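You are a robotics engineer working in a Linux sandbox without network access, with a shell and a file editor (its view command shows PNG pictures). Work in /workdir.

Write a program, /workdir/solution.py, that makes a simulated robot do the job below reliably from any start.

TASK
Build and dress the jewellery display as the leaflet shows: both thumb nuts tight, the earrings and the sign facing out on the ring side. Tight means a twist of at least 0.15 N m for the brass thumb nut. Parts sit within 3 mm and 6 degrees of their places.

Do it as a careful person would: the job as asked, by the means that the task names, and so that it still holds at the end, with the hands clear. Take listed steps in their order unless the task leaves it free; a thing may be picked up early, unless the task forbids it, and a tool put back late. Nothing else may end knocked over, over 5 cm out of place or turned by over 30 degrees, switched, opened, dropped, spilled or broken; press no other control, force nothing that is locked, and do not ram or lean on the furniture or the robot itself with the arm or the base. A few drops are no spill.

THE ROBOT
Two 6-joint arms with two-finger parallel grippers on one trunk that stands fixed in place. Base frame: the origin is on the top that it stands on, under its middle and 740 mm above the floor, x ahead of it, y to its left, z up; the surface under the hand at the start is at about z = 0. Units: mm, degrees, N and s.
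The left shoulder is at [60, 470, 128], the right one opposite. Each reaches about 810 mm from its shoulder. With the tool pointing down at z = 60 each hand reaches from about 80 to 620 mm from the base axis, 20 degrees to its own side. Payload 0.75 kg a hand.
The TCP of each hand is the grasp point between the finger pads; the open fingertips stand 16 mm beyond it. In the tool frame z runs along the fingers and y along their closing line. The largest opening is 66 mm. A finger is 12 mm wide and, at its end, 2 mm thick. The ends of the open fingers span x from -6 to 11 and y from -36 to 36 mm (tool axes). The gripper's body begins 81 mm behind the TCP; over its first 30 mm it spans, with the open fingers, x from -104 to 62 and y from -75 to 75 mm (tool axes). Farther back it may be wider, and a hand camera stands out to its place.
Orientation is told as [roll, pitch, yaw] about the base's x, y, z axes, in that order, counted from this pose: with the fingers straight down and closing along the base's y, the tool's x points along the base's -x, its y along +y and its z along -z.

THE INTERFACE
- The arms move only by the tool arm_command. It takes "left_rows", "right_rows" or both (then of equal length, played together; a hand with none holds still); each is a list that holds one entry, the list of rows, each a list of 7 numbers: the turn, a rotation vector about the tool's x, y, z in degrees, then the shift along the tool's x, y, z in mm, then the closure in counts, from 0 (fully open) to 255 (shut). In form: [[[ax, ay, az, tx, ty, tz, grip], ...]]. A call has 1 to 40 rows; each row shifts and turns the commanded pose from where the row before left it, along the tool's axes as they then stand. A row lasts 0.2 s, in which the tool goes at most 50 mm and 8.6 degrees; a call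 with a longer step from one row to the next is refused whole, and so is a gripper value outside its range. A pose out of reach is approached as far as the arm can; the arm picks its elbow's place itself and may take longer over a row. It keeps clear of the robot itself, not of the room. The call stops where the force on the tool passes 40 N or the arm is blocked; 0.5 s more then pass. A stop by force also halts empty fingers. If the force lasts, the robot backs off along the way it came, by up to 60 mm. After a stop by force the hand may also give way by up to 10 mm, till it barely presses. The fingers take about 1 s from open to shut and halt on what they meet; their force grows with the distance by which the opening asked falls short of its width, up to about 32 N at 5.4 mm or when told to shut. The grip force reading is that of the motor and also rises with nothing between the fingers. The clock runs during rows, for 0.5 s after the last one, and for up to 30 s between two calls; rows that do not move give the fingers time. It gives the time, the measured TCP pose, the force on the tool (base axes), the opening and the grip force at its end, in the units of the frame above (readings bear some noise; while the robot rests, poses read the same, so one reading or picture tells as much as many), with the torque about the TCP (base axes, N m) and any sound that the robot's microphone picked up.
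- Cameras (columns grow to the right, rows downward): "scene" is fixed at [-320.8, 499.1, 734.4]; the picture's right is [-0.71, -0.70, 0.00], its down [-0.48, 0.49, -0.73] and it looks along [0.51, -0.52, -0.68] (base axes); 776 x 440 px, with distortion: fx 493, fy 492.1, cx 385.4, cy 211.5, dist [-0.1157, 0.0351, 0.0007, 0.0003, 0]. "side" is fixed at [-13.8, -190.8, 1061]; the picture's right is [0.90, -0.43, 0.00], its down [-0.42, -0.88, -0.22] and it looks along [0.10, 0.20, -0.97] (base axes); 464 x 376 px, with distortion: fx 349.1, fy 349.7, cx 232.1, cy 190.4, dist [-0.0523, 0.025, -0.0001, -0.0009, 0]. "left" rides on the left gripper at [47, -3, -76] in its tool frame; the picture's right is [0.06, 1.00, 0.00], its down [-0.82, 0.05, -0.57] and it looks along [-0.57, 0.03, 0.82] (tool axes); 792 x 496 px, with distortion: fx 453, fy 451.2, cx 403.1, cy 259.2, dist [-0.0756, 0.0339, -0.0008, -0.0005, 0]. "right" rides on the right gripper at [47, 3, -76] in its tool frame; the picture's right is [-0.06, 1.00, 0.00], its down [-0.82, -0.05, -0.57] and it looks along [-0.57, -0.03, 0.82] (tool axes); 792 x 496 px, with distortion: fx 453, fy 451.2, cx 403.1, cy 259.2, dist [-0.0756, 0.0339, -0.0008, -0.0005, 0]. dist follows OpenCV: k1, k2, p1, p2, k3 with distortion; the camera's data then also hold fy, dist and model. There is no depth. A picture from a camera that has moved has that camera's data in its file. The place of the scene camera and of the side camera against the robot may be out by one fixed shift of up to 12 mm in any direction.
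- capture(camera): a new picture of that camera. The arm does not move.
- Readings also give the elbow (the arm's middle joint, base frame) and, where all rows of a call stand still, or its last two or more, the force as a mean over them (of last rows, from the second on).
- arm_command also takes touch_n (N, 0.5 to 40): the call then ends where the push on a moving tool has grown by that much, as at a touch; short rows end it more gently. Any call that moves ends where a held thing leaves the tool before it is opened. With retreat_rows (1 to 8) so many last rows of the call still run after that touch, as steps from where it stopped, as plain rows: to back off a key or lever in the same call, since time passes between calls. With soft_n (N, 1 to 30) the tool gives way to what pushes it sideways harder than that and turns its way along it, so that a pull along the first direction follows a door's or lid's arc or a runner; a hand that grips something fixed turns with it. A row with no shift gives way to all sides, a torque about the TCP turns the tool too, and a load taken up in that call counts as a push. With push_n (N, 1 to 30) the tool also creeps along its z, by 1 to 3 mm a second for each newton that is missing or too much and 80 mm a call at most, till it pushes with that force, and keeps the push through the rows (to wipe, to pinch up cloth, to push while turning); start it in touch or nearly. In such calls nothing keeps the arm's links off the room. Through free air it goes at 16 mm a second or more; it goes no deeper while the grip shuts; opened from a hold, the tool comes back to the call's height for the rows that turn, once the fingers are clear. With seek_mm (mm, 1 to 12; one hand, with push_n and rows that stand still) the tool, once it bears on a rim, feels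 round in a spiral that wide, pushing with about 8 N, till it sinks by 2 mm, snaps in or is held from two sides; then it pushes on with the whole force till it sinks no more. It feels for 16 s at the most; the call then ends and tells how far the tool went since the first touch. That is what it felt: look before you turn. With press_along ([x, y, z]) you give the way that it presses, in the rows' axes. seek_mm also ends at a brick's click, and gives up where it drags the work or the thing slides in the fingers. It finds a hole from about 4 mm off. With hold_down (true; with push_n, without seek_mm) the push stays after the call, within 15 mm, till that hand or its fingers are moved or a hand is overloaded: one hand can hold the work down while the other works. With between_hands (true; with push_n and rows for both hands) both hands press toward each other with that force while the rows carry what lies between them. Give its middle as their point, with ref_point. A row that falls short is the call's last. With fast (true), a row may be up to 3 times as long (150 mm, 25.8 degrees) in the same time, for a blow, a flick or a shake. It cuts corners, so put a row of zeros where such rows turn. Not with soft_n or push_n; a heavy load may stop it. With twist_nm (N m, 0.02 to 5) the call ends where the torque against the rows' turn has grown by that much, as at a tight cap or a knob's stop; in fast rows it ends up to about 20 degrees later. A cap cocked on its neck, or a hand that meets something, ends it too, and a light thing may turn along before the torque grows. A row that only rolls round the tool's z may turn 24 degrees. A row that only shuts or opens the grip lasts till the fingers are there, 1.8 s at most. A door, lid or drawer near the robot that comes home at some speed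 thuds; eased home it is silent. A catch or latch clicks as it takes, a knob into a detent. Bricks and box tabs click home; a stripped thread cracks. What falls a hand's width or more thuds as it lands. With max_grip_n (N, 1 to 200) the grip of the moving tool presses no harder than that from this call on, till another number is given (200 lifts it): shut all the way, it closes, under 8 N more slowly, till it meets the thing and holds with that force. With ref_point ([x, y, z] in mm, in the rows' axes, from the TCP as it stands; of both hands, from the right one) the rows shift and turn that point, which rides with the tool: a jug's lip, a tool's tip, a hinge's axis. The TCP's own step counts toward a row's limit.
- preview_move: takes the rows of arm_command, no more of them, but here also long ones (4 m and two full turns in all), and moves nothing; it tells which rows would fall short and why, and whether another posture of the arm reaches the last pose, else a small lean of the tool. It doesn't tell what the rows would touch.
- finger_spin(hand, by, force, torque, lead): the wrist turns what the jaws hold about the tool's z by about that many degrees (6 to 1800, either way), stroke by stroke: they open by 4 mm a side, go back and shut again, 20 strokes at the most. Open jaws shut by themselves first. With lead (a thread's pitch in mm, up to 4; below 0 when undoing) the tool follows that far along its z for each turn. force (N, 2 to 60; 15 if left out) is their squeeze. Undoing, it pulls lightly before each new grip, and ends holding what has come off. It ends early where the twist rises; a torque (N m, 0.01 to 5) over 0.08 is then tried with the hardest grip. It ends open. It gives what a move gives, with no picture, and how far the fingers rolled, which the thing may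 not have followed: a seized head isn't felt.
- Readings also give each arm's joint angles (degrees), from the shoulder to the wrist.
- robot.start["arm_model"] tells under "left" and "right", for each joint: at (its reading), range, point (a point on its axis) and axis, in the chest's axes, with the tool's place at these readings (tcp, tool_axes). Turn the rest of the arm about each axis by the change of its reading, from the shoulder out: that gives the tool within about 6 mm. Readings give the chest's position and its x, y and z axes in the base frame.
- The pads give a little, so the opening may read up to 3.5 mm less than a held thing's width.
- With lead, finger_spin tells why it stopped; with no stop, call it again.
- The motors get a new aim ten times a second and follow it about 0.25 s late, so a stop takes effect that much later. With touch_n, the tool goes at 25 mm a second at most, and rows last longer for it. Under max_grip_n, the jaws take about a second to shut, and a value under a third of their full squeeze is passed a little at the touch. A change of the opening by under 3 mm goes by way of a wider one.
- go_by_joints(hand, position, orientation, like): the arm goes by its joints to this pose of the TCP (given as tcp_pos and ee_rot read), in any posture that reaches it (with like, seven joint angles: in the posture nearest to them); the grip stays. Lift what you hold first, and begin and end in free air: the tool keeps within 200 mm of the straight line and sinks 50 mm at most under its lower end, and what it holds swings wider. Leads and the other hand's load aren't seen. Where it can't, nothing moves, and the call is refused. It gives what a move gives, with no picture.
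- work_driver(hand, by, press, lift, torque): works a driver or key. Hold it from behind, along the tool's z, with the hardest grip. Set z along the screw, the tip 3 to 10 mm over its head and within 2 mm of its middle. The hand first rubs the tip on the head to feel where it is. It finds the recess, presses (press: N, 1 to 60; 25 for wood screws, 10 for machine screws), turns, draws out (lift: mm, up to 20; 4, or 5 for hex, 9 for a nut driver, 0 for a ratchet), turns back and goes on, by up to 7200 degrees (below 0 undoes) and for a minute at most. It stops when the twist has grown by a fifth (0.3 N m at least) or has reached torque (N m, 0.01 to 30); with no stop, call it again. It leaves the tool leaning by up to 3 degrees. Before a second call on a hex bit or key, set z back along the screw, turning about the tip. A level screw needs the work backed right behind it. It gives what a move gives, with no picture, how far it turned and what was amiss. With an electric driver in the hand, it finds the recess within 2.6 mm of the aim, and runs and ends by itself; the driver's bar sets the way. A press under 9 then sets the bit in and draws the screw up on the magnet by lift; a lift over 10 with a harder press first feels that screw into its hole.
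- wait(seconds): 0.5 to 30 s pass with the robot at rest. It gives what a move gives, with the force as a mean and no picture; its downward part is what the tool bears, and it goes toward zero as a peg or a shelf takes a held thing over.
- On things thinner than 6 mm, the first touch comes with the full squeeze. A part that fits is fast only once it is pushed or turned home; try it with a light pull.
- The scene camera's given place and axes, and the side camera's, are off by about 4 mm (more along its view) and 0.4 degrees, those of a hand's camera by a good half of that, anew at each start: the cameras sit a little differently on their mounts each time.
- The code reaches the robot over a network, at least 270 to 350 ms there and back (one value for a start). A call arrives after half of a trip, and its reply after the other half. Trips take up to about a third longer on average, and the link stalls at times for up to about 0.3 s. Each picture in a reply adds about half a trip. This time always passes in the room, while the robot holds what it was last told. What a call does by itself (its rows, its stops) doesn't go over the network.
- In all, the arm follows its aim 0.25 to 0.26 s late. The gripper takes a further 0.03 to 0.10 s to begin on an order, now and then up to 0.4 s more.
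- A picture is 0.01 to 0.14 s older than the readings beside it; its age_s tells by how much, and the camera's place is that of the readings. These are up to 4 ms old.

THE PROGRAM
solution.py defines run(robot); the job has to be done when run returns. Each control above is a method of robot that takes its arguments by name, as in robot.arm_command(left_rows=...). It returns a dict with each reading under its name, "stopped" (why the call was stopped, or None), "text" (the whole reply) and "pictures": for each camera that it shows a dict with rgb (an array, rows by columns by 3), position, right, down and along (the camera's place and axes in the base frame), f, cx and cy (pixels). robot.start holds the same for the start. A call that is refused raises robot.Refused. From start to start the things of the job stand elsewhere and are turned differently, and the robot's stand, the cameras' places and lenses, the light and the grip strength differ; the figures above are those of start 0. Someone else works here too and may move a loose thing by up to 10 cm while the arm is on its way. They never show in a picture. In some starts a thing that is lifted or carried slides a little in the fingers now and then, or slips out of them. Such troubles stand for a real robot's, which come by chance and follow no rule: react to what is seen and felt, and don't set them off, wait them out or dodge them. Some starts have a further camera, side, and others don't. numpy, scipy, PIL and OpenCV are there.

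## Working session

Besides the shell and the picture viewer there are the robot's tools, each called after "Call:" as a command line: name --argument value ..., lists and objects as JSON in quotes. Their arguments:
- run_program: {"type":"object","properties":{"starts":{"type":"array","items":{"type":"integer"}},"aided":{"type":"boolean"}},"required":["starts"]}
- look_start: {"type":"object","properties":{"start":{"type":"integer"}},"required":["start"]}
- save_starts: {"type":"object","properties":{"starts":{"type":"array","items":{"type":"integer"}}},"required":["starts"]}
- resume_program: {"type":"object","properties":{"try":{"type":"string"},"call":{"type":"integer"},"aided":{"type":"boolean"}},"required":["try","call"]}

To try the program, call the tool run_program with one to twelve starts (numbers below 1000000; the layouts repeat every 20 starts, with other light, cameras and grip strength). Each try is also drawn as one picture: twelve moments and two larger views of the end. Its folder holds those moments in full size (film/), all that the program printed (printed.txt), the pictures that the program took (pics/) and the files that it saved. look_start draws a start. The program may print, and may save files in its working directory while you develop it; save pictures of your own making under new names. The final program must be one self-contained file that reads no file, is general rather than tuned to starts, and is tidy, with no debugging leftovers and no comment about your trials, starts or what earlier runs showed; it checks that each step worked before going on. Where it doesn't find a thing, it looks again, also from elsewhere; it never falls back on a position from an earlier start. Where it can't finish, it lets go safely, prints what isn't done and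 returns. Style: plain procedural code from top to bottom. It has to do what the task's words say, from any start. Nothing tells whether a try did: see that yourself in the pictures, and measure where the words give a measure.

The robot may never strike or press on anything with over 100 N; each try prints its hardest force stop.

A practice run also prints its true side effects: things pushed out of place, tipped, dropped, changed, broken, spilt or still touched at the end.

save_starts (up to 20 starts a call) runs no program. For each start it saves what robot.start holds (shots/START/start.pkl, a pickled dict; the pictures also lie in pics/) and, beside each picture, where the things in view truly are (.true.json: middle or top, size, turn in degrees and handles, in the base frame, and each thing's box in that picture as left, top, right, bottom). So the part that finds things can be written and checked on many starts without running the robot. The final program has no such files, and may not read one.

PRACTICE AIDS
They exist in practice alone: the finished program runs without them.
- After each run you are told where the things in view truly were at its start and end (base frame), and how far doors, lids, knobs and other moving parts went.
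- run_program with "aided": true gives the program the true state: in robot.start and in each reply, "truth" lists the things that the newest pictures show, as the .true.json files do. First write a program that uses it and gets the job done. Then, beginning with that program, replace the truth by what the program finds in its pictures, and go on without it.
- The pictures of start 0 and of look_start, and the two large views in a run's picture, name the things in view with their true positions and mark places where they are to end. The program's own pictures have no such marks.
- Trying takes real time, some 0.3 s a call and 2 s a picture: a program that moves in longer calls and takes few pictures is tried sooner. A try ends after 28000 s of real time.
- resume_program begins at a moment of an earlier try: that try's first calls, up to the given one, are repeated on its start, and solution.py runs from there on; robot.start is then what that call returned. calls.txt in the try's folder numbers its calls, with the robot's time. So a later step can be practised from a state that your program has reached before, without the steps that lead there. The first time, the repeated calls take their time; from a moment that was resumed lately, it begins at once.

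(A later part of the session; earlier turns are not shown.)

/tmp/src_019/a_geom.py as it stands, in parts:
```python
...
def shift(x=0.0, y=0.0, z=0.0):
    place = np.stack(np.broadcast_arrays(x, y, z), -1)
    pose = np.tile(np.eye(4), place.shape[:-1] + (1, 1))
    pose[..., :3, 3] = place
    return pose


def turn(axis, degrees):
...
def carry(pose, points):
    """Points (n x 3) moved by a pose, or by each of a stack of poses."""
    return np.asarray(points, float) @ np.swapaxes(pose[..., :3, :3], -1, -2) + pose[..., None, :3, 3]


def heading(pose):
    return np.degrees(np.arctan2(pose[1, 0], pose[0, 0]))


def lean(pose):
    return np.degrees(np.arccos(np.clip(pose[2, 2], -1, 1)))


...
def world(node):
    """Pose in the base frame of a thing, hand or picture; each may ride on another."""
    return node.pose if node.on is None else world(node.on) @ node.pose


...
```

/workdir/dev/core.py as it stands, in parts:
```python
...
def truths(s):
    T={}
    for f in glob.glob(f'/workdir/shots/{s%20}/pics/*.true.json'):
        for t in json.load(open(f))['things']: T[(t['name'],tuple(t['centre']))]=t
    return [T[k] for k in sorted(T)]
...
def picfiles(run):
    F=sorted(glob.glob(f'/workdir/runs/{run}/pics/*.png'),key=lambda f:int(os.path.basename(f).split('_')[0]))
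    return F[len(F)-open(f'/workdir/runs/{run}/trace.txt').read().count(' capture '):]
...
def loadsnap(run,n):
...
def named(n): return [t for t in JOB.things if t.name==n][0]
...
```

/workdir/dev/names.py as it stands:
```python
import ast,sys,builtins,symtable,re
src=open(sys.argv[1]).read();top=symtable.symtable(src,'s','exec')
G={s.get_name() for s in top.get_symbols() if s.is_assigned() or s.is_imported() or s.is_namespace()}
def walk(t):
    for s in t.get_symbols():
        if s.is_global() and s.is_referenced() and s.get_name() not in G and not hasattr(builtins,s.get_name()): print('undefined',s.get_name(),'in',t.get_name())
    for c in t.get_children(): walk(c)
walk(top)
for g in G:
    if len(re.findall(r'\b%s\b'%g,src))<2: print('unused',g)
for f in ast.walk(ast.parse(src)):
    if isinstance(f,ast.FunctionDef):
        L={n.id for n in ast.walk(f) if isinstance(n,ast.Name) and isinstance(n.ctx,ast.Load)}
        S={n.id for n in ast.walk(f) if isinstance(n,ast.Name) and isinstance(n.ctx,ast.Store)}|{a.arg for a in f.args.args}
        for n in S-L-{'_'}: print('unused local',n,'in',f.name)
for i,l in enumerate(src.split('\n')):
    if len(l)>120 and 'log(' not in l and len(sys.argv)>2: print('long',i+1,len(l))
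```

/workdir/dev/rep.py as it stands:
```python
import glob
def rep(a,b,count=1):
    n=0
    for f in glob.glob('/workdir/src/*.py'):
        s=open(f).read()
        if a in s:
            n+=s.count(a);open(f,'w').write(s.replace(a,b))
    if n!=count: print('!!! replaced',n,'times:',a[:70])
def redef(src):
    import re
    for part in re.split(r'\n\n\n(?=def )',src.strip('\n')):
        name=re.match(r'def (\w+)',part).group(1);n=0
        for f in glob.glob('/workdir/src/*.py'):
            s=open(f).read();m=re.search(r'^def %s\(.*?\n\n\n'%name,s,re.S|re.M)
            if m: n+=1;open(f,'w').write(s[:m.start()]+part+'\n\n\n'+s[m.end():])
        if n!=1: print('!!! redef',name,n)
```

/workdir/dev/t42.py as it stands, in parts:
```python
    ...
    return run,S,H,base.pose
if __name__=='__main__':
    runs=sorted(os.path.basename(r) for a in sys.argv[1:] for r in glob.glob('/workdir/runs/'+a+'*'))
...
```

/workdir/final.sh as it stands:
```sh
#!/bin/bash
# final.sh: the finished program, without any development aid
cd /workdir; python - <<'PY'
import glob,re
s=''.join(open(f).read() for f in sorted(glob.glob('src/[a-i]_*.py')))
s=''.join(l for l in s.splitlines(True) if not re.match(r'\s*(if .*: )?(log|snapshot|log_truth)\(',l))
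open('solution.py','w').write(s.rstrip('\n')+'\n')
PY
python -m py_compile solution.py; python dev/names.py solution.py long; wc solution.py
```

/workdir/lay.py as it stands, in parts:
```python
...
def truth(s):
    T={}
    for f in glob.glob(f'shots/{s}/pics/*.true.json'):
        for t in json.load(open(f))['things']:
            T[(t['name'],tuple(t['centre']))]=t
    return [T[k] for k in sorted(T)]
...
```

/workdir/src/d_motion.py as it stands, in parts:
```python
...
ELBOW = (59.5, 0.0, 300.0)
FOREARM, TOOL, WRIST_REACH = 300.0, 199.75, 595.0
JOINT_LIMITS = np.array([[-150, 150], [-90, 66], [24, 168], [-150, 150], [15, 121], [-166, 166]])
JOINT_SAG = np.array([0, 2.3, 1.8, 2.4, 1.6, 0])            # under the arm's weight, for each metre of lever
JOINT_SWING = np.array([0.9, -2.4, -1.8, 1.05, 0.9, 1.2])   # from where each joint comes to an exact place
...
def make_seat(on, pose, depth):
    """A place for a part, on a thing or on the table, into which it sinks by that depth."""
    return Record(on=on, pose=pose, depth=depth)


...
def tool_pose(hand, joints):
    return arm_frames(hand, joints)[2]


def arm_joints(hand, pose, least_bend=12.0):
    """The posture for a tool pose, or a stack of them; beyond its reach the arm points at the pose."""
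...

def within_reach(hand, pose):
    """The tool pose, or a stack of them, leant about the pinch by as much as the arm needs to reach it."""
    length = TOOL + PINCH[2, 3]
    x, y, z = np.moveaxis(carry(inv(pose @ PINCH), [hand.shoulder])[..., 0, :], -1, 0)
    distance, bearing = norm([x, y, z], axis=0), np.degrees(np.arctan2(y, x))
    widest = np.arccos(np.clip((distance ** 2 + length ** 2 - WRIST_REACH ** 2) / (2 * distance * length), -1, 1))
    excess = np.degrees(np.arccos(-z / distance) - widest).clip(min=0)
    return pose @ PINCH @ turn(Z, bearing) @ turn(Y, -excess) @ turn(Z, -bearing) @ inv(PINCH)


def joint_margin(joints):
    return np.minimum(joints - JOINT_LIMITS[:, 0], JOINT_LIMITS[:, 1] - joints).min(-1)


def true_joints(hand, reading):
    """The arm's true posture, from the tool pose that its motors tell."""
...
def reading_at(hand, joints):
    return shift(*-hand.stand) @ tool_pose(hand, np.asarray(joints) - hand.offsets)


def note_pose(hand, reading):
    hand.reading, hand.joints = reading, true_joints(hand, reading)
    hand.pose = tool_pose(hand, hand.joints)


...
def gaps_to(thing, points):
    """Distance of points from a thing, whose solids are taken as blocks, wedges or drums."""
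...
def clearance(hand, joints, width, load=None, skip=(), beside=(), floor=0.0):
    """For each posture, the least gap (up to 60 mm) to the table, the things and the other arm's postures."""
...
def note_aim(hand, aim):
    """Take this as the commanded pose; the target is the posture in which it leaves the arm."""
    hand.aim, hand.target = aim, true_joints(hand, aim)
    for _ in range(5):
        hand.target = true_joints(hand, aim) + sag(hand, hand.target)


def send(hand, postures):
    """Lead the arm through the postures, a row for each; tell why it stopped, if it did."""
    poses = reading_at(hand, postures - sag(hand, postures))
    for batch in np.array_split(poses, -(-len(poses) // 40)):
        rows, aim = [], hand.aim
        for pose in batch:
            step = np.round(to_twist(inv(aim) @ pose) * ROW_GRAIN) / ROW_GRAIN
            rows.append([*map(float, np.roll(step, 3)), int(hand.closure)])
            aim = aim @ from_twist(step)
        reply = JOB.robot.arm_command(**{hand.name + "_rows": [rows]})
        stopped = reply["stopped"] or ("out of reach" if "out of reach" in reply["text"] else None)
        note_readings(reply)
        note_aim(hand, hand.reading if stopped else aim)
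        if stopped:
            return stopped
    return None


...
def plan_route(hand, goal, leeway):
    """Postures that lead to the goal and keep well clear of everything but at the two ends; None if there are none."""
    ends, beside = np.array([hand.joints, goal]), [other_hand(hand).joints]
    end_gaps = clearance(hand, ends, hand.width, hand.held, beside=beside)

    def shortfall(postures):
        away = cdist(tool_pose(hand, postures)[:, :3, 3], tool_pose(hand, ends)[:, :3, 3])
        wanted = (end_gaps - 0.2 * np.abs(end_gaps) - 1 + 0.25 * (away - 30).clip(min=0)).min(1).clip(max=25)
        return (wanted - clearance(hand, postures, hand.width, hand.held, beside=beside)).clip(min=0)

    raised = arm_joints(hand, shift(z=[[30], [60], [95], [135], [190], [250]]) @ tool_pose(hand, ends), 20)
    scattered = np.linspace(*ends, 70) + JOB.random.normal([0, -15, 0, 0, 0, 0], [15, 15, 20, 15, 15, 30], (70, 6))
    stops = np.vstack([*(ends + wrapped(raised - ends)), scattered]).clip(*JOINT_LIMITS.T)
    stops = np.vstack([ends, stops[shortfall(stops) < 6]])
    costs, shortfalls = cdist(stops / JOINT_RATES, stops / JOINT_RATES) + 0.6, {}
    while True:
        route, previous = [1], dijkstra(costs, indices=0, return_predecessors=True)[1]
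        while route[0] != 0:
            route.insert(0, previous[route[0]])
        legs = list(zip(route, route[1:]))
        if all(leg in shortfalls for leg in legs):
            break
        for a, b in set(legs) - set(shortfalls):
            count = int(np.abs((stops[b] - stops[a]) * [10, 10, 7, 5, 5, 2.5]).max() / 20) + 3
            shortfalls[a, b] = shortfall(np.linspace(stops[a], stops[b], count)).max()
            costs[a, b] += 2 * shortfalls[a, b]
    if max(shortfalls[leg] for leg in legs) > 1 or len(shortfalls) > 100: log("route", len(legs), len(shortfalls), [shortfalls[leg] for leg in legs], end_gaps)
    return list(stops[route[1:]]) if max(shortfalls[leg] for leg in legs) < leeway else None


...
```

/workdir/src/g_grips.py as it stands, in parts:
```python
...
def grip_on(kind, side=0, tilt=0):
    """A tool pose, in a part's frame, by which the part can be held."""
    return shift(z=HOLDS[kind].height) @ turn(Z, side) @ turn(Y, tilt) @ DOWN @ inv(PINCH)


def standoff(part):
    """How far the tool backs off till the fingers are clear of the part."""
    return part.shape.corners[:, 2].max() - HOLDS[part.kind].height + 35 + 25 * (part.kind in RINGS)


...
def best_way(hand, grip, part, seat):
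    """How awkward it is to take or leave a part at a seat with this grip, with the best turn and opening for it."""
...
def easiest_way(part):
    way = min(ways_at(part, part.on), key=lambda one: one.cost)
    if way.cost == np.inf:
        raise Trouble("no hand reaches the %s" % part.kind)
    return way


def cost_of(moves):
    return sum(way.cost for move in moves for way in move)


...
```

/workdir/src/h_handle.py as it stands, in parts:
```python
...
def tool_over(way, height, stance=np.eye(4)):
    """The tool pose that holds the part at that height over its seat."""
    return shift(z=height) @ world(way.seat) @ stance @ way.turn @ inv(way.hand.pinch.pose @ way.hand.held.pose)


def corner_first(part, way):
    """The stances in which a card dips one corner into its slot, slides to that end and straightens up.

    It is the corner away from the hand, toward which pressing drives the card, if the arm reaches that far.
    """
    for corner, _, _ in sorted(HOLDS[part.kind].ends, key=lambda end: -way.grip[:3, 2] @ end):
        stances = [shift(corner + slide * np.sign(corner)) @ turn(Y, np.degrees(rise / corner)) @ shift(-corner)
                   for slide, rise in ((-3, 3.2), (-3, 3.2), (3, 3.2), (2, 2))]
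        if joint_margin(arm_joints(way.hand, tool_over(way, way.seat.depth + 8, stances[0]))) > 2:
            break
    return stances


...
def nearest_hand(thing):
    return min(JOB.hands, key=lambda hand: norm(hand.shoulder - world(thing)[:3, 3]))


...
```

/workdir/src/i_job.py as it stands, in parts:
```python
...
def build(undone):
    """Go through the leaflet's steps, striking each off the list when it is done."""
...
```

```bash
cd /workdir/dev; cp -r ../src ../src_025; python - <<'E'
from rep import *
rep('''JOINT_SAG = ''','''MOTOR_LIMITS = np.array([[-174, 174], [-103, 69], [22, 177], [-174, 174], [5, 125], [-174, 174]])
JOINT_SAG = ''')
rep('''def joint_margin(joints):
    return np.minimum(joints - JOINT_LIMITS[:, 0], JOINT_LIMITS[:, 1] - joints).min(-1)


''','')
rep('''def note_pose(hand, reading):''','''def motor_joints(hand, joints):
    """What the motors read in that posture; with the arm nearly stretched, this differs much from the truth."""
    return arm_joints(hand, reading_at(hand, joints), 11)


def joint_margin(hand, joints):
    return np.min([np.minimum(angles - limits[:, 0], limits[:, 1] - angles)
                   for angles, limits in ((joints, JOINT_LIMITS), (motor_joints(hand, joints), MOTOR_LIMITS))], (0, -1))


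def note_pose(hand, reading):''')
redef('''def within_reach(hand, pose):
    """The tool pose, or a stack of them, leant about the pinch by as much as the arm needs to reach it."""
    length = TOOL + PINCH[2, 3]
    for shoulder, reach in (hand.shoulder, WRIST_REACH), (hand.shoulder + hand.stand, MOTOR_REACH):
        x, y, z = np.moveaxis(carry(inv(pose @ PINCH), [shoulder])[..., 0, :], -1, 0)
        distance, bearing = norm([x, y, z], axis=0), np.degrees(np.arctan2(y, x))
        widest = np.arccos(np.clip((distance ** 2 + length ** 2 - reach ** 2) / (2 * distance * length), -1, 1))
        excess = np.degrees(np.arccos(-z / distance) - widest).clip(min=0)
        pose = pose @ PINCH @ turn(Z, bearing) @ turn(Y, -excess) @ turn(Z, -bearing) @ inv(PINCH)
    return pose
''')
rep('FOREARM, TOOL, WRIST_REACH = 300.0, 199.75, 595.0','''FOREARM, TOOL = 300.0, 199.75
WRIST_REACH, MOTOR_REACH = 595.0, 598.0                     # from the shoulder: truly, and as the motors tell it''')
rep('joint_margin(joints)','joint_margin(hand, joints)',2)
rep('''        if joint_margin(arm_joints(way.hand, tool_over(way, way.seat.depth + 8, stances[0]))) > 2:''','''        if joint_margin(way.hand, arm_joints(way.hand, tool_over(way, way.seat.depth + 8, stances[0]))) > 2:''')
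rep('''    poses = reading_at(hand, postures - sag(hand, postures))
''','''    poses = tool_pose(hand, motor_joints(hand, postures - sag(hand, postures)).clip(*MOTOR_LIMITS.T))
''')
rep('note_aim(hand, hand.reading if stopped else aim)','note_aim(hand, reading_at(hand, hand.joints - sag(hand, hand.joints)) if stopped else aim)')
rep('''        wanted = (end_gaps - 0.2 * np.abs(end_gaps) - 1 + 0.25 * (away - 30).clip(min=0)).min(1).clip(max=25)
        return (wanted - clearance(hand, postures, hand.width, hand.held, beside=beside)).clip(min=0)
''','''        wanted = (end_gaps - 0.2 * np.abs(end_gaps) - 1 + 0.25 * (away - 30).clip(min=0)).min(1)
        gaps = clearance(hand, postures, hand.width, hand.held, beside=beside)
        return np.maximum(wanted.clip(max=25) - gaps, 0.08 * (wanted.clip(max=45) - gaps)).clip(min=0)
''')
rep('''if max(shortfalls[leg] for leg in legs) > 1 or len(shortfalls) > 100: log''','''if max(shortfalls[leg] for leg in legs) > 2 or len(shortfalls) > 300: log''')
E
cat > t46.py <<'E'
# offline: plan the whole build from each run's first stock-taking, with adverse arm errors
from core import *
from multiprocessing import Pool
DEV.quiet=True
import core
def one(a):
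    run,k=a
    loadsnap(run,1);base=JOB.base;out=[];rnd=np.random.default_rng(k+int(run.split('start')[1]))
    for h in JOB.hands:
        if k==1: h.stand=np.array([-12,8*h.side,-2.])
        if k==2: h.stand=rnd.normal(0,[7,5,2]);h.offsets=rnd.normal(0,[1,.5,.5,3.5,3.5,3.5])
    def move_part(part,moves):
        out.append('%s %s%.0f%s'%(part.kind[:4],moves[0][0].hand.name[0],cost_of(moves),'R'*(len(moves)>1)))
        seat=moves[-1][1].seat;part.on,part.pose=(seat,np.eye(4)) if seat.on else (None,seat.pose)
    def draw_near(post):
        h=nearest_hand(post);out.append('slant %.0f'%(180-lean(within_reach(h,world(post)@shift(z=NUT_START)@grip_on('nut')))))
    def straighten(cards):
        for c in cards: out.append('up %.0f'%easiest_way(c).cost)
    nop=lambda *a:None
    JOB.things=[t for t in JOB.things if t.kind not in('base','leaflet')]
    vars(core).update(move_part=move_part,draw_near=draw_near,straighten=straighten,take_charge=nop,find_leaflet=nop,first_pictures=nop,calibrate=nop,take_stock=nop,tighten=nop,persist=lambda f,*a:f(*a))
    class U:
        remove=nop
    try: core.build(U())
    except Trouble as e: out.append('!!! '+str(e))
    import re
    return run[-4:]+' k%d: '%k+', '.join(o for o in out if '!!!' in o or 'R' in o or (float(re.sub(r'\D','',o) or 0)>(0 if 'slant' in o else 38)))
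if __name__=='__main__':
    runs={int(r.split('start')[1])%20:os.path.basename(r) for a in('024','025') for r in sorted(glob.glob('/workdir/runs/'+a+'*'))}
    for s in Pool(2).imap(one,[(runs[n],int(k)) for n in sorted(runs) for k in sys.argv[1]]): print(s,flush=True)
E
time python t46.py 01
```

```text
1000 k0: turq r44R, lapi r37R
1000 k1: turq r44R, lapi r38R
1001 k0: turq r44R
1001 k1: turq r47R
1002 k0: turq r37R
1002 k1: turq r38R
1003 k0: 
1003 k1: 
1004 k0: 
1004 k1: slant 3
rt45 k0: turq r41
rt45 k1: turq r43R
1006 k0: 
1006 k1: 
1007 k0: 
1007 k1: 
1008 k0: 
1008 k1: 
1009 k0: slant 2, turq r42R
1009 k1: slant 5, turq r44R
1050 k0: slant 10, turq r44R
1050 k1: slant 13, turq r48R
1011 k0: jade l36R, sign r61R
1011 k1: jade l37R, !!! no hand can bring the sign to its place
1012 k0: turq r40R
1012 k1: turq r42R
1013 k0: 
1013 k1: slant 3
1014 k0: 
1014 k1: 
1015 k0: turq r45R
1015 k1: turq r46R, lapi r35R
1016 k0: 
1016 k1: 
1017 k0: slant 1, turq r50R
1017 k1: slant 4, turq r54R
1018 k0: 
1018 k1: slant 2
1019 k0: nut r42, lapi r41R
1019 k1: sign r40, nut l51, lapi r42R
real	7m10.750s
user	14m7.684s
sys	0m0.515s
```

```bash
cd /workdir/dev; cat > t47.py <<'E'
from core import *
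DEV.quiet=True
for run in sorted(os.path.basename(r) for r in glob.glob('/workdir/runs/0[12]*start*11')+glob.glob('/workdir/runs/0[12]*start31')):
    if os.path.exists(f'/workdir/runs/{run}/log.txt'): print(run,os.popen(f"./lg {run} | grep -E 'PLAN sign'; grep adjust /workdir/runs/{run}/log.txt | tail -1 | cut -c150-").read())
loadsnap('025_start1011',1);base=JOB.base;h=JOB.hands[1]
cones=[t for t in JOB.things if t.kind=='cone']
for c,at in zip(cones,HOLES): c.on,c.pose=make_seat(base,shift(*at,19),7),np.eye(4)
for r,c in zip(RINGS,cones):
    t=[t for t in JOB.things if t.kind==r][0];t.on,t.pose=make_seat(c,shift(z=12),42),np.eye(4)
sign=named('sign');seat=make_seat(base,shift(*SIGN_SLOT,16),10)
for st in (h.stand,np.array([-12,-8,-2.])):
  h.stand=st;print(st)
  for side in (0,180):
    for tilt in range(-72,73,6):
        g=grip_on('sign',side,tilt);p=world(seat)@g
        J=arm_joints(h,np.array([p,shift(z=18)@p,within_reach(h,p@shift(z=-standoff(sign)))]))
        if J[0,2]>23.5: print(side,tilt,J[0].round(),motor_joints(h,J[0])[1:3].round(),joint_margin(h,J).round(1),clearance(h,J,13,skip=[sign]).round(),round(best_way(h,g,sign,seat).cost,1),round(best_way(h,g,sign,sign.on).cost,1))
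E
python t47.py
```

```text
018_start11   0.38   0.21   0.13  -3.56  -0.41  -4.51   3.34   2.48   0.24   0.03   0.03   0.05  -0.02   0.06   0.04] 0.88

021_start31 655 c292 p111 PLAN sign right 8.92 8.89 .00 relay
717 c323 p120 PLAN sign right 13.75 20.37 36.00 
  0.01   0.35   0.01  -3.54  -0.36  -4.48  -1.05   2.95   0.58   0.09   0.12   0.11   0.01   0.04   0.03] 1.31

025_start1011   0.46   0.36   0.1   -3.43  -0.42  -4.6   -0.42   6.13   0.68  -0.1    0.13  -0.06  -0.01   0.03   0.02] 1.18

028_start1011 
[-0.42  6.13  0.68]
0 -72 [  41.   56.   59.   83.   60. -110.] [55. 61.] [ 9.9 11.7 15.2] [-27. -10. -12.] inf inf
0 -66 [  42.   55.   58.   75.   59. -103.] [54. 59.] [11.2 12.9 17. ] [-13. -11.  -5.] inf inf
0 -60 [ 43.  54.  55.  66.  58. -95.] [53. 57.] [11.9 13.4 18.1] [-11. -10.  -5.] inf inf
0 -54 [ 44.  54.  51.  57.  59. -87.] [53. 53.] [11.9 13.2 18.4] [-9. -3.  4.] inf inf
0 -48 [ 45.  55.  46.  48.  61. -79.] [53. 49.] [11.1 12.1 17.8] [-5.  8. 17.] inf inf
0 -42 [ 47.  57.  40.  40.  65. -71.] [55. 43.] [ 9.1  9.8 16.1] [ 4. 19. 23.] 28.2 inf
0 -36 [ 48.  61.  29.  32.  72. -63.] [58. 34.] [ 5.2  1.1 12.1] [ 9. 26. 30.] inf inf
180 36 [ 48.  59.  33.  32.  70. 115.] [57. 37.] [ 6.7  5.7 13.6] [-9.  6. 24.] inf 16.3
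180 42 [ 46.  56.  42.  40.  64. 108.] [54. 45.] [ 9.9 10.7 16.6] [-19.  -8.   4.] inf 32.9
180 48 [ 45.  55.  48.  49.  60. 100.] [53. 50.] [11.4 12.6 18.1] [-23. -21. -15.] inf inf
180 54 [44. 54. 53. 58. 58. 92.] [53. 55.] [12.  13.4 18.4] [-26. -23. -29.] inf inf
180 60 [43. 54. 56. 67. 58. 84.] [53. 58.] [11.7 13.3 17.9] [-34. -24. -28.] inf inf
180 66 [42. 55. 58. 75. 59. 76.] [54. 60.] [10.8 12.6 16.6] [-49. -32. -35.] inf inf
180 72 [41. 57. 60. 83. 60. 70.] [56. 61.] [ 9.4 11.3 14.7] [-41. -48. -48.] inf inf
[-12.  -8.  -2.]
0 -72 [  41.   56.   59.   83.   60. -110.] [59. 52.] [ 9.9 11.7 15.2] [-27. -10. -12.] inf inf
0 -66 [  42.   55.   58.   75.   59. -103.] [58. 50.] [11.  12.6 17. ] [-13. -11.  -5.] inf inf
0 -60 [ 43.  54.  55.  66.  58. -95.] [58. 47.] [11.4 12.8 18.1] [-11. -10.  -5.] inf inf
0 -54 [ 44.  54.  51.  57.  59. -87.] [58. 42.] [11.  12.1 18.1] [-9. -3.  4.] inf inf
0 -48 [ 45.  55.  46.  48.  61. -79.] [60. 36.] [ 9.3 10.  16.9] [-5.  8. 17.] inf inf
0 -42 [ 47.  57.  40.  40.  65. -71.] [64. 25.] [ 2.7  0.2 13.3] [ 4. 19. 23.] inf inf
0 -36 [ 48.  61.  29.  32.  72. -63.] [64. 22.] [0.2 0.2 5.4] [ 9. 26. 30.] inf inf
180 36 [ 48.  59.  33.  32.  70. 115.] [64. 22.] [0.2 0.2 9.4] [-9.  6. 21.] inf 16.3
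180 42 [ 46.  56.  42.  40.  64. 108.] [62. 29.] [ 6.8  3.3 15. ] [-19.  -8.   4.] inf 32.9
180 48 [ 45.  55.  48.  49.  60. 100.] [59. 38.] [ 9.9 10.8 17.3] [-23. -21. -15.] inf inf
180 54 [44. 54. 53. 58. 58. 92.] [58. 44.] [11.2 12.4 18.2] [-26. -23. -29.] inf inf
180 60 [43. 54. 56. 67. 58. 84.] [58. 48.] [11.4 12.8 17.9] [-34. -24. -28.] inf inf
180 66 [42. 55. 58. 75. 59. 76.] [58. 51.] [10.8 12.4 16.6] [-49. -32. -35.] inf inf
180 72 [41. 57. 60. 83. 60. 70.] [60. 52.] [ 9.4 11.3 14.7] [-41. -48. -48.] inf inf
```

```bash
cd /workdir/dev; cat ../src/b_model.py | sed -n '1,119p' | grep -v '^$' | sed -n '50,119p'; python - <<'E'
from core import *
for s in range(20):
    T=truths(s);g=lambda n:[t for t in T if n in t['name']]
    B=g('display base')[0];S=g('sign')[0];H=g('shelf')[0]
    print(s,np.round(B['centre'][:2]),round(B['yaw']),'sign',np.round(S['centre'][:2]),round(S['yaw']),'shelf',np.round(H['centre'][:2]),round(H['yaw']))
E
ls *.py | tr '\n' ' '
```

```text
        count = max(1, round(norm(b - a) / step))
        rows += [(a + (b - a) * (k + 0.5) / count, (b - a) / count, faces, outward, proud,
                  sharp, list(COLOURS).index(colour)) for k in range(count)]
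    points, along, faces, outward, proud, sharp, colour = map(np.array, zip(*rows))
    low, high = points.min(0), points.max(0)
    return Record(points=points, along=along, faces=faces, outward=outward, probes=points + proud, sharp=sharp,
                  colour=colour, hulls=hulls, boxes=np.array(boxes), middle=(low + high) / 2,
                  radius=norm(high - low) / 2, corners=np.vstack([corners for _, corners in solids]))
def finger_shape(side):
    """One finger, with y counted from its tip's inner face."""
    wedge = np.array([[8.4, 0, 16], [-1.3, 0, 16], [8.4, 2.35, 16], [-1.3, 2.35, 16],
                      [16.7, 4.15, -25], [-16.2, 4.15, -25], [16.7, 19.6, -25], [-16.2, 19.6, -25]])
    knuckle = np.array([[x, y, z] for y in (5, 27) for x, z in
                        ((14, -22), (23, -33), (28, -44), (28, -75), (-31, -75), (-31, -38), (-25, -22))], float)
    return [make_shape([("black", corners * [1, side, 1])]) for corners in (wedge, knuckle)]
BASE_TOP = 26.0
HOLES = [(-100, -34), (-45, -34), (10, -34)]
SIGN_SLOT = (82, -34)
SOCKETS = [(-112, 36), (112, 36)]
CARD_SLOTS = [-56, 0, 56]
POST_BODY, NUT_START = 95.0, 117.0             # heights on a post: its shoulder, and a nut as it starts
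RINGS = ["jade", "amber", "amethyst"]           # from left to right, as the leaflet shows them
CARDS = ["turquoise", "carnelian", "lapis"]
RACK_SLOTS = [(37, 35), (37, -35), (-48, 35), (-48, -35)]       # the first is the sign's
EAR_DROP = lathe((1.8, -9.6), (5.1, -7), (7, -2.5), (7, 2.5), (5.1, 7), (1.8, 9.6))[::4] * [1, 0.3, 1]
SHAPES = {
    "base": make_shape([("walnut", block((-135, 135), (-62, 62), (3, BASE_TOP)))],
                       [circle(13.3, 24.7, *at) for at in HOLES] + [oblong(70.8, 3.6, 24.8, *SIGN_SLOT)]
                       + [oblong(20.6, 20.6, 24.7, *at) for at in SOCKETS], step=4),
    "shelf": make_shape([("walnut", block((-130, 130), (-18, 18), (0, 16)))],
                        [circle(3.7, 14.7, x) for x, _ in SOCKETS] + [oblong(47, 2.4, 14.7, x) for x in CARD_SLOTS],
                        step=3),
    "cone": make_shape([("beech", lathe((13, 0), (13, 12))),
                        ("white", lathe((7.9, 12), (7.9, 36), (4.5, 52), (2, 54.6)))]),
    "post": make_shape([("beech", block((-10, 10), (-10, 10), (0, POST_BODY))),
                        ("brass", lathe((3, POST_BODY), (3, 117.8), (1.9, 119)))], step=2.5),
    "nut": make_shape([("brass", lathe((11.05, 0), (12.5, 3.7), (12.5, 13.8), (10.3, 16.8))),
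                       ("brass", lathe((10.3, 16.8), (10.5, 16.9)))]),
    "sign": make_shape([("black", block((-35, 35), (-1.5, 1.5), (0, 46)))]),
    "rack": make_shape([("beech", block((-82, 82), (-52, 52), (0, 18)))], step=4),
    "leaflet": make_shape([("white", np.array([[x, y, z] for y in (-210, 210)
                                               for x, z in ((0, 0), (155, 240), (185, 0))], float))], step=6),
    "pole": make_shape([("black", lathe((56, 0), (56, 110))), ("black", lathe((30, 110), (30, 700)))], step=100),
    "arm foot": make_shape([("black", lathe((105, 0), (105, 14))), ("black", lathe((75, 14), (75, 150)))], step=100),
    "gripper": make_shape([("black", block((-30, 22), (-75, 75), (-100, -76))),
                           ("black", block((-113, 0), (-22, 22), (-137, -93))),
                           ("black", block((-35, 35), (-40, 40), (-220, -100)))], step=20),
    **{stone: make_shape([(stone, lathe((11.4, 0), (12.3, 2.5), (12.3, 6.5), (11.4, 9)))], [circle(9.4, 8.8)])
       for stone in RINGS},
    **{stone: make_shape([("kraft", block((-23, 23), (-0.8, 0.8), (0, 66)))]
                         + [(stone, EAR_DROP + [x, -2.8, 26.2]) for x in (-11, 11)]) for stone in CARDS},
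}
0 [301.   7.] -87 sign [ 241. -376.] -89 shelf [195.  10.] -90
1 [407.  16.] -89 sign [ 450. -374.] -64 shelf [127. -95.] 73
2 [288.   8.] -97 sign [ 294. -294.] -107 shelf [ 118. -117.] -94
3 [344. -38.] -103 sign [ 373. -372.] -90 shelf [155. -96.] -82
4 [387. -59.] -90 sign [ 308. -391.] -105 shelf [220. -98.] 90
5 [380.  30.] -97 sign [ 368. -371.] -85 shelf [240.  20.] -86
6 [415.  10.] -90 sign [ 330. -305.] -92 shelf [268. -32.] 92
7 [392.  23.] -95 sign [ 326. -331.] -88 shelf [186.  69.] -104
8 [354. -11.] -86 sign [ 332. -295.] -61 shelf [239. -24.] 90
9 [415. -33.] -91 sign [ 413. -431.] -88 shelf [ 164. -235.] -175
10 [439. -47.] -93 sign [ 387. -438.] -76 shelf [ 160. -140.] -109
11 [406.  -1.] 107 sign [ 263. -341.] -86 shelf [222. -44.] 103
12 [389. -27.] -90 sign [ 472. -435.] -100 shelf [170.  23.] 114
13 [394. -61.] -86 sign [ 423. -356.] -95 shelf [160. -29.] 126
14 [294.  54.] -91 sign [ 252. -332.] -61 shelf [190. -15.] -91
15 [405. -25.] -91 sign [ 243. -299.] -105 shelf [301.  25.] 88
16 [342.  -9.] -90 sign [ 351. -311.] -81 shelf [236.  27.] -88
17 [439. -34.] -83 sign [ 302. -386.] -55 shelf [ 216. -121.] -36
18 [427.   6.] -98 sign [ 326. -303.] -76 shelf [157.  -1.] 83
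19 [352.  22.] 88 sign [ 262. -341.] -112 shelf [180. -35.] 92
a1.py a10.py a11.py a2.py a3.py a4.py a5.py a6.py a7.py a8.py a9.py c1.py c2.py core.py ct.py d1.py e1.py e2.py e3.py e4.py e5.py f1.py fake0.py fin.py ih.py jf.py jf2.py jf3.py jl.py kin.py lib0.py m1.py m2.py na.py names.py ov.py pl.py pl2.py pl3.py r1.py rep.py s1.py s2.py sh1.py sh2.py t1.py t10.py t11.py t12.py t13.py t2.py t20.py t21.py t22.py t23.py t24.py t25.py t26.py t3.py t4.py t40.py t41.py t42.py t43.py t44.py t45.py t46.py t47.py t5.py t5b.py t6.py t7.py t8.py t9.py tr.py vis0.py x1.py x2.py x3.py x30.py x31.py x32.py x4.py x5.py x6.py x7.py x8.py 
```

```bash
cd /workdir/dev; cat > t48.py <<'E'
# offline: plan the whole build on synthetic layouts
from core import *
from multiprocessing import Pool
DEV.quiet=True
import core,re
runs={int(r.split('start')[1])%20:os.path.basename(r) for a in('024','025') for r in sorted(glob.glob('/workdir/runs/'+a+'*'))}
def layout(n):
    loadsnap(runs[n%20],1);base=JOB.base;rnd=np.random.default_rng(n);U=rnd.uniform
    for h in JOB.hands: h.stand=rnd.normal(0,[6,4,2]);h.offsets=rnd.normal(0,[1,.5,.5,3.5,3.5,3.5])
    free=[t for t in JOB.things if t.on is None and t.kind in('base','rack',*HOLDS)]
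    placed=[t for t in JOB.things if t.on is None and t not in free]
    free.sort(key=lambda t:-t.shape.radius-100*(t.kind=='rack')-200*(t.kind=='base'))
    for t in free:
        old=t.pose
        for k in range(3000):
            if t.kind=='base': t.pose=shift(U(290,440),U(-60,60))@turn(Z,(90 if n%3==0 else -90)+rnd.normal(0,8))
            elif t.kind=='rack': t.pose=shift(U(200,450),U(-405,-255))@turn(Z,heading(old)-heading(world(named('sign')))+U(-115,-55))
            else: t.pose=shift(*rnd.normal(0,15+k/10,2))@old@turn(Z,rnd.normal(0,10))
            P=carry(t.pose,t.shape.points[t.shape.points[:,2]<30])
            if min(min(gaps_to(o,P).min(),gaps_to(t,carry(o.pose,o.shape.points)).min()) for o in placed)>(15 if t.kind=='base' else 24) and 80<t.pose[0,3]<580 and abs(t.pose[1,3])<460: break
        placed.append(t)
def one(n):
    layout(n);base=JOB.base;out=[];desc='%d base %s rack %s: '%(n,np.r_[base.pose[:2,3],heading(base.pose)].round(),np.r_[world(named('sign'))[:2,3],heading(world(named('sign')))].round())
    def move_part(part,moves):
        out.append('%s %s%.0f%s'%(part.kind[:4],moves[0][0].hand.name[0],cost_of(moves),'R'*(len(moves)>1)))
        seat=moves[-1][1].seat;part.on,part.pose=(seat,np.eye(4)) if seat.on else (None,seat.pose)
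    def draw_near(post):
        h=nearest_hand(post);out.append('slant %.0f'%(180-lean(within_reach(h,world(post)@shift(z=NUT_START)@grip_on('nut')))))
    def straighten(cards):
        for c in cards: out.append('up %.0f'%easiest_way(c).cost)
    nop=lambda *a:None
    JOB.things=[t for t in JOB.things if t.kind not in('base','leaflet')]
    vars(core).update(move_part=move_part,draw_near=draw_near,straighten=straighten,take_charge=nop,find_leaflet=nop,first_pictures=nop,calibrate=nop,take_stock=nop,tighten=nop,persist=lambda f,*a:f(*a))
    class U:
        remove=nop
    try: core.build(U())
    except Trouble as e: out.append('!!! '+str(e))
    return desc+', '.join(o for o in out if '!!!' in o or (float(re.sub(r'\D','',o) or 0)>(5 if 'slant' in o else 65)))
if __name__=='__main__':
    for s in Pool(int(sys.argv[2])).imap(one,eval(sys.argv[1])): print(s,flush=True)
E
nohup nice python t48.py 'range(150)' 1 > mc1.txt 2>&1 &
sleep 45; cat mc1.txt; cd ..; ./final.sh
```

```text
0 base [335.  -9.  89.] rack [ 274. -332.  -76.]: 
 1794 10537 86020 solution.py
```

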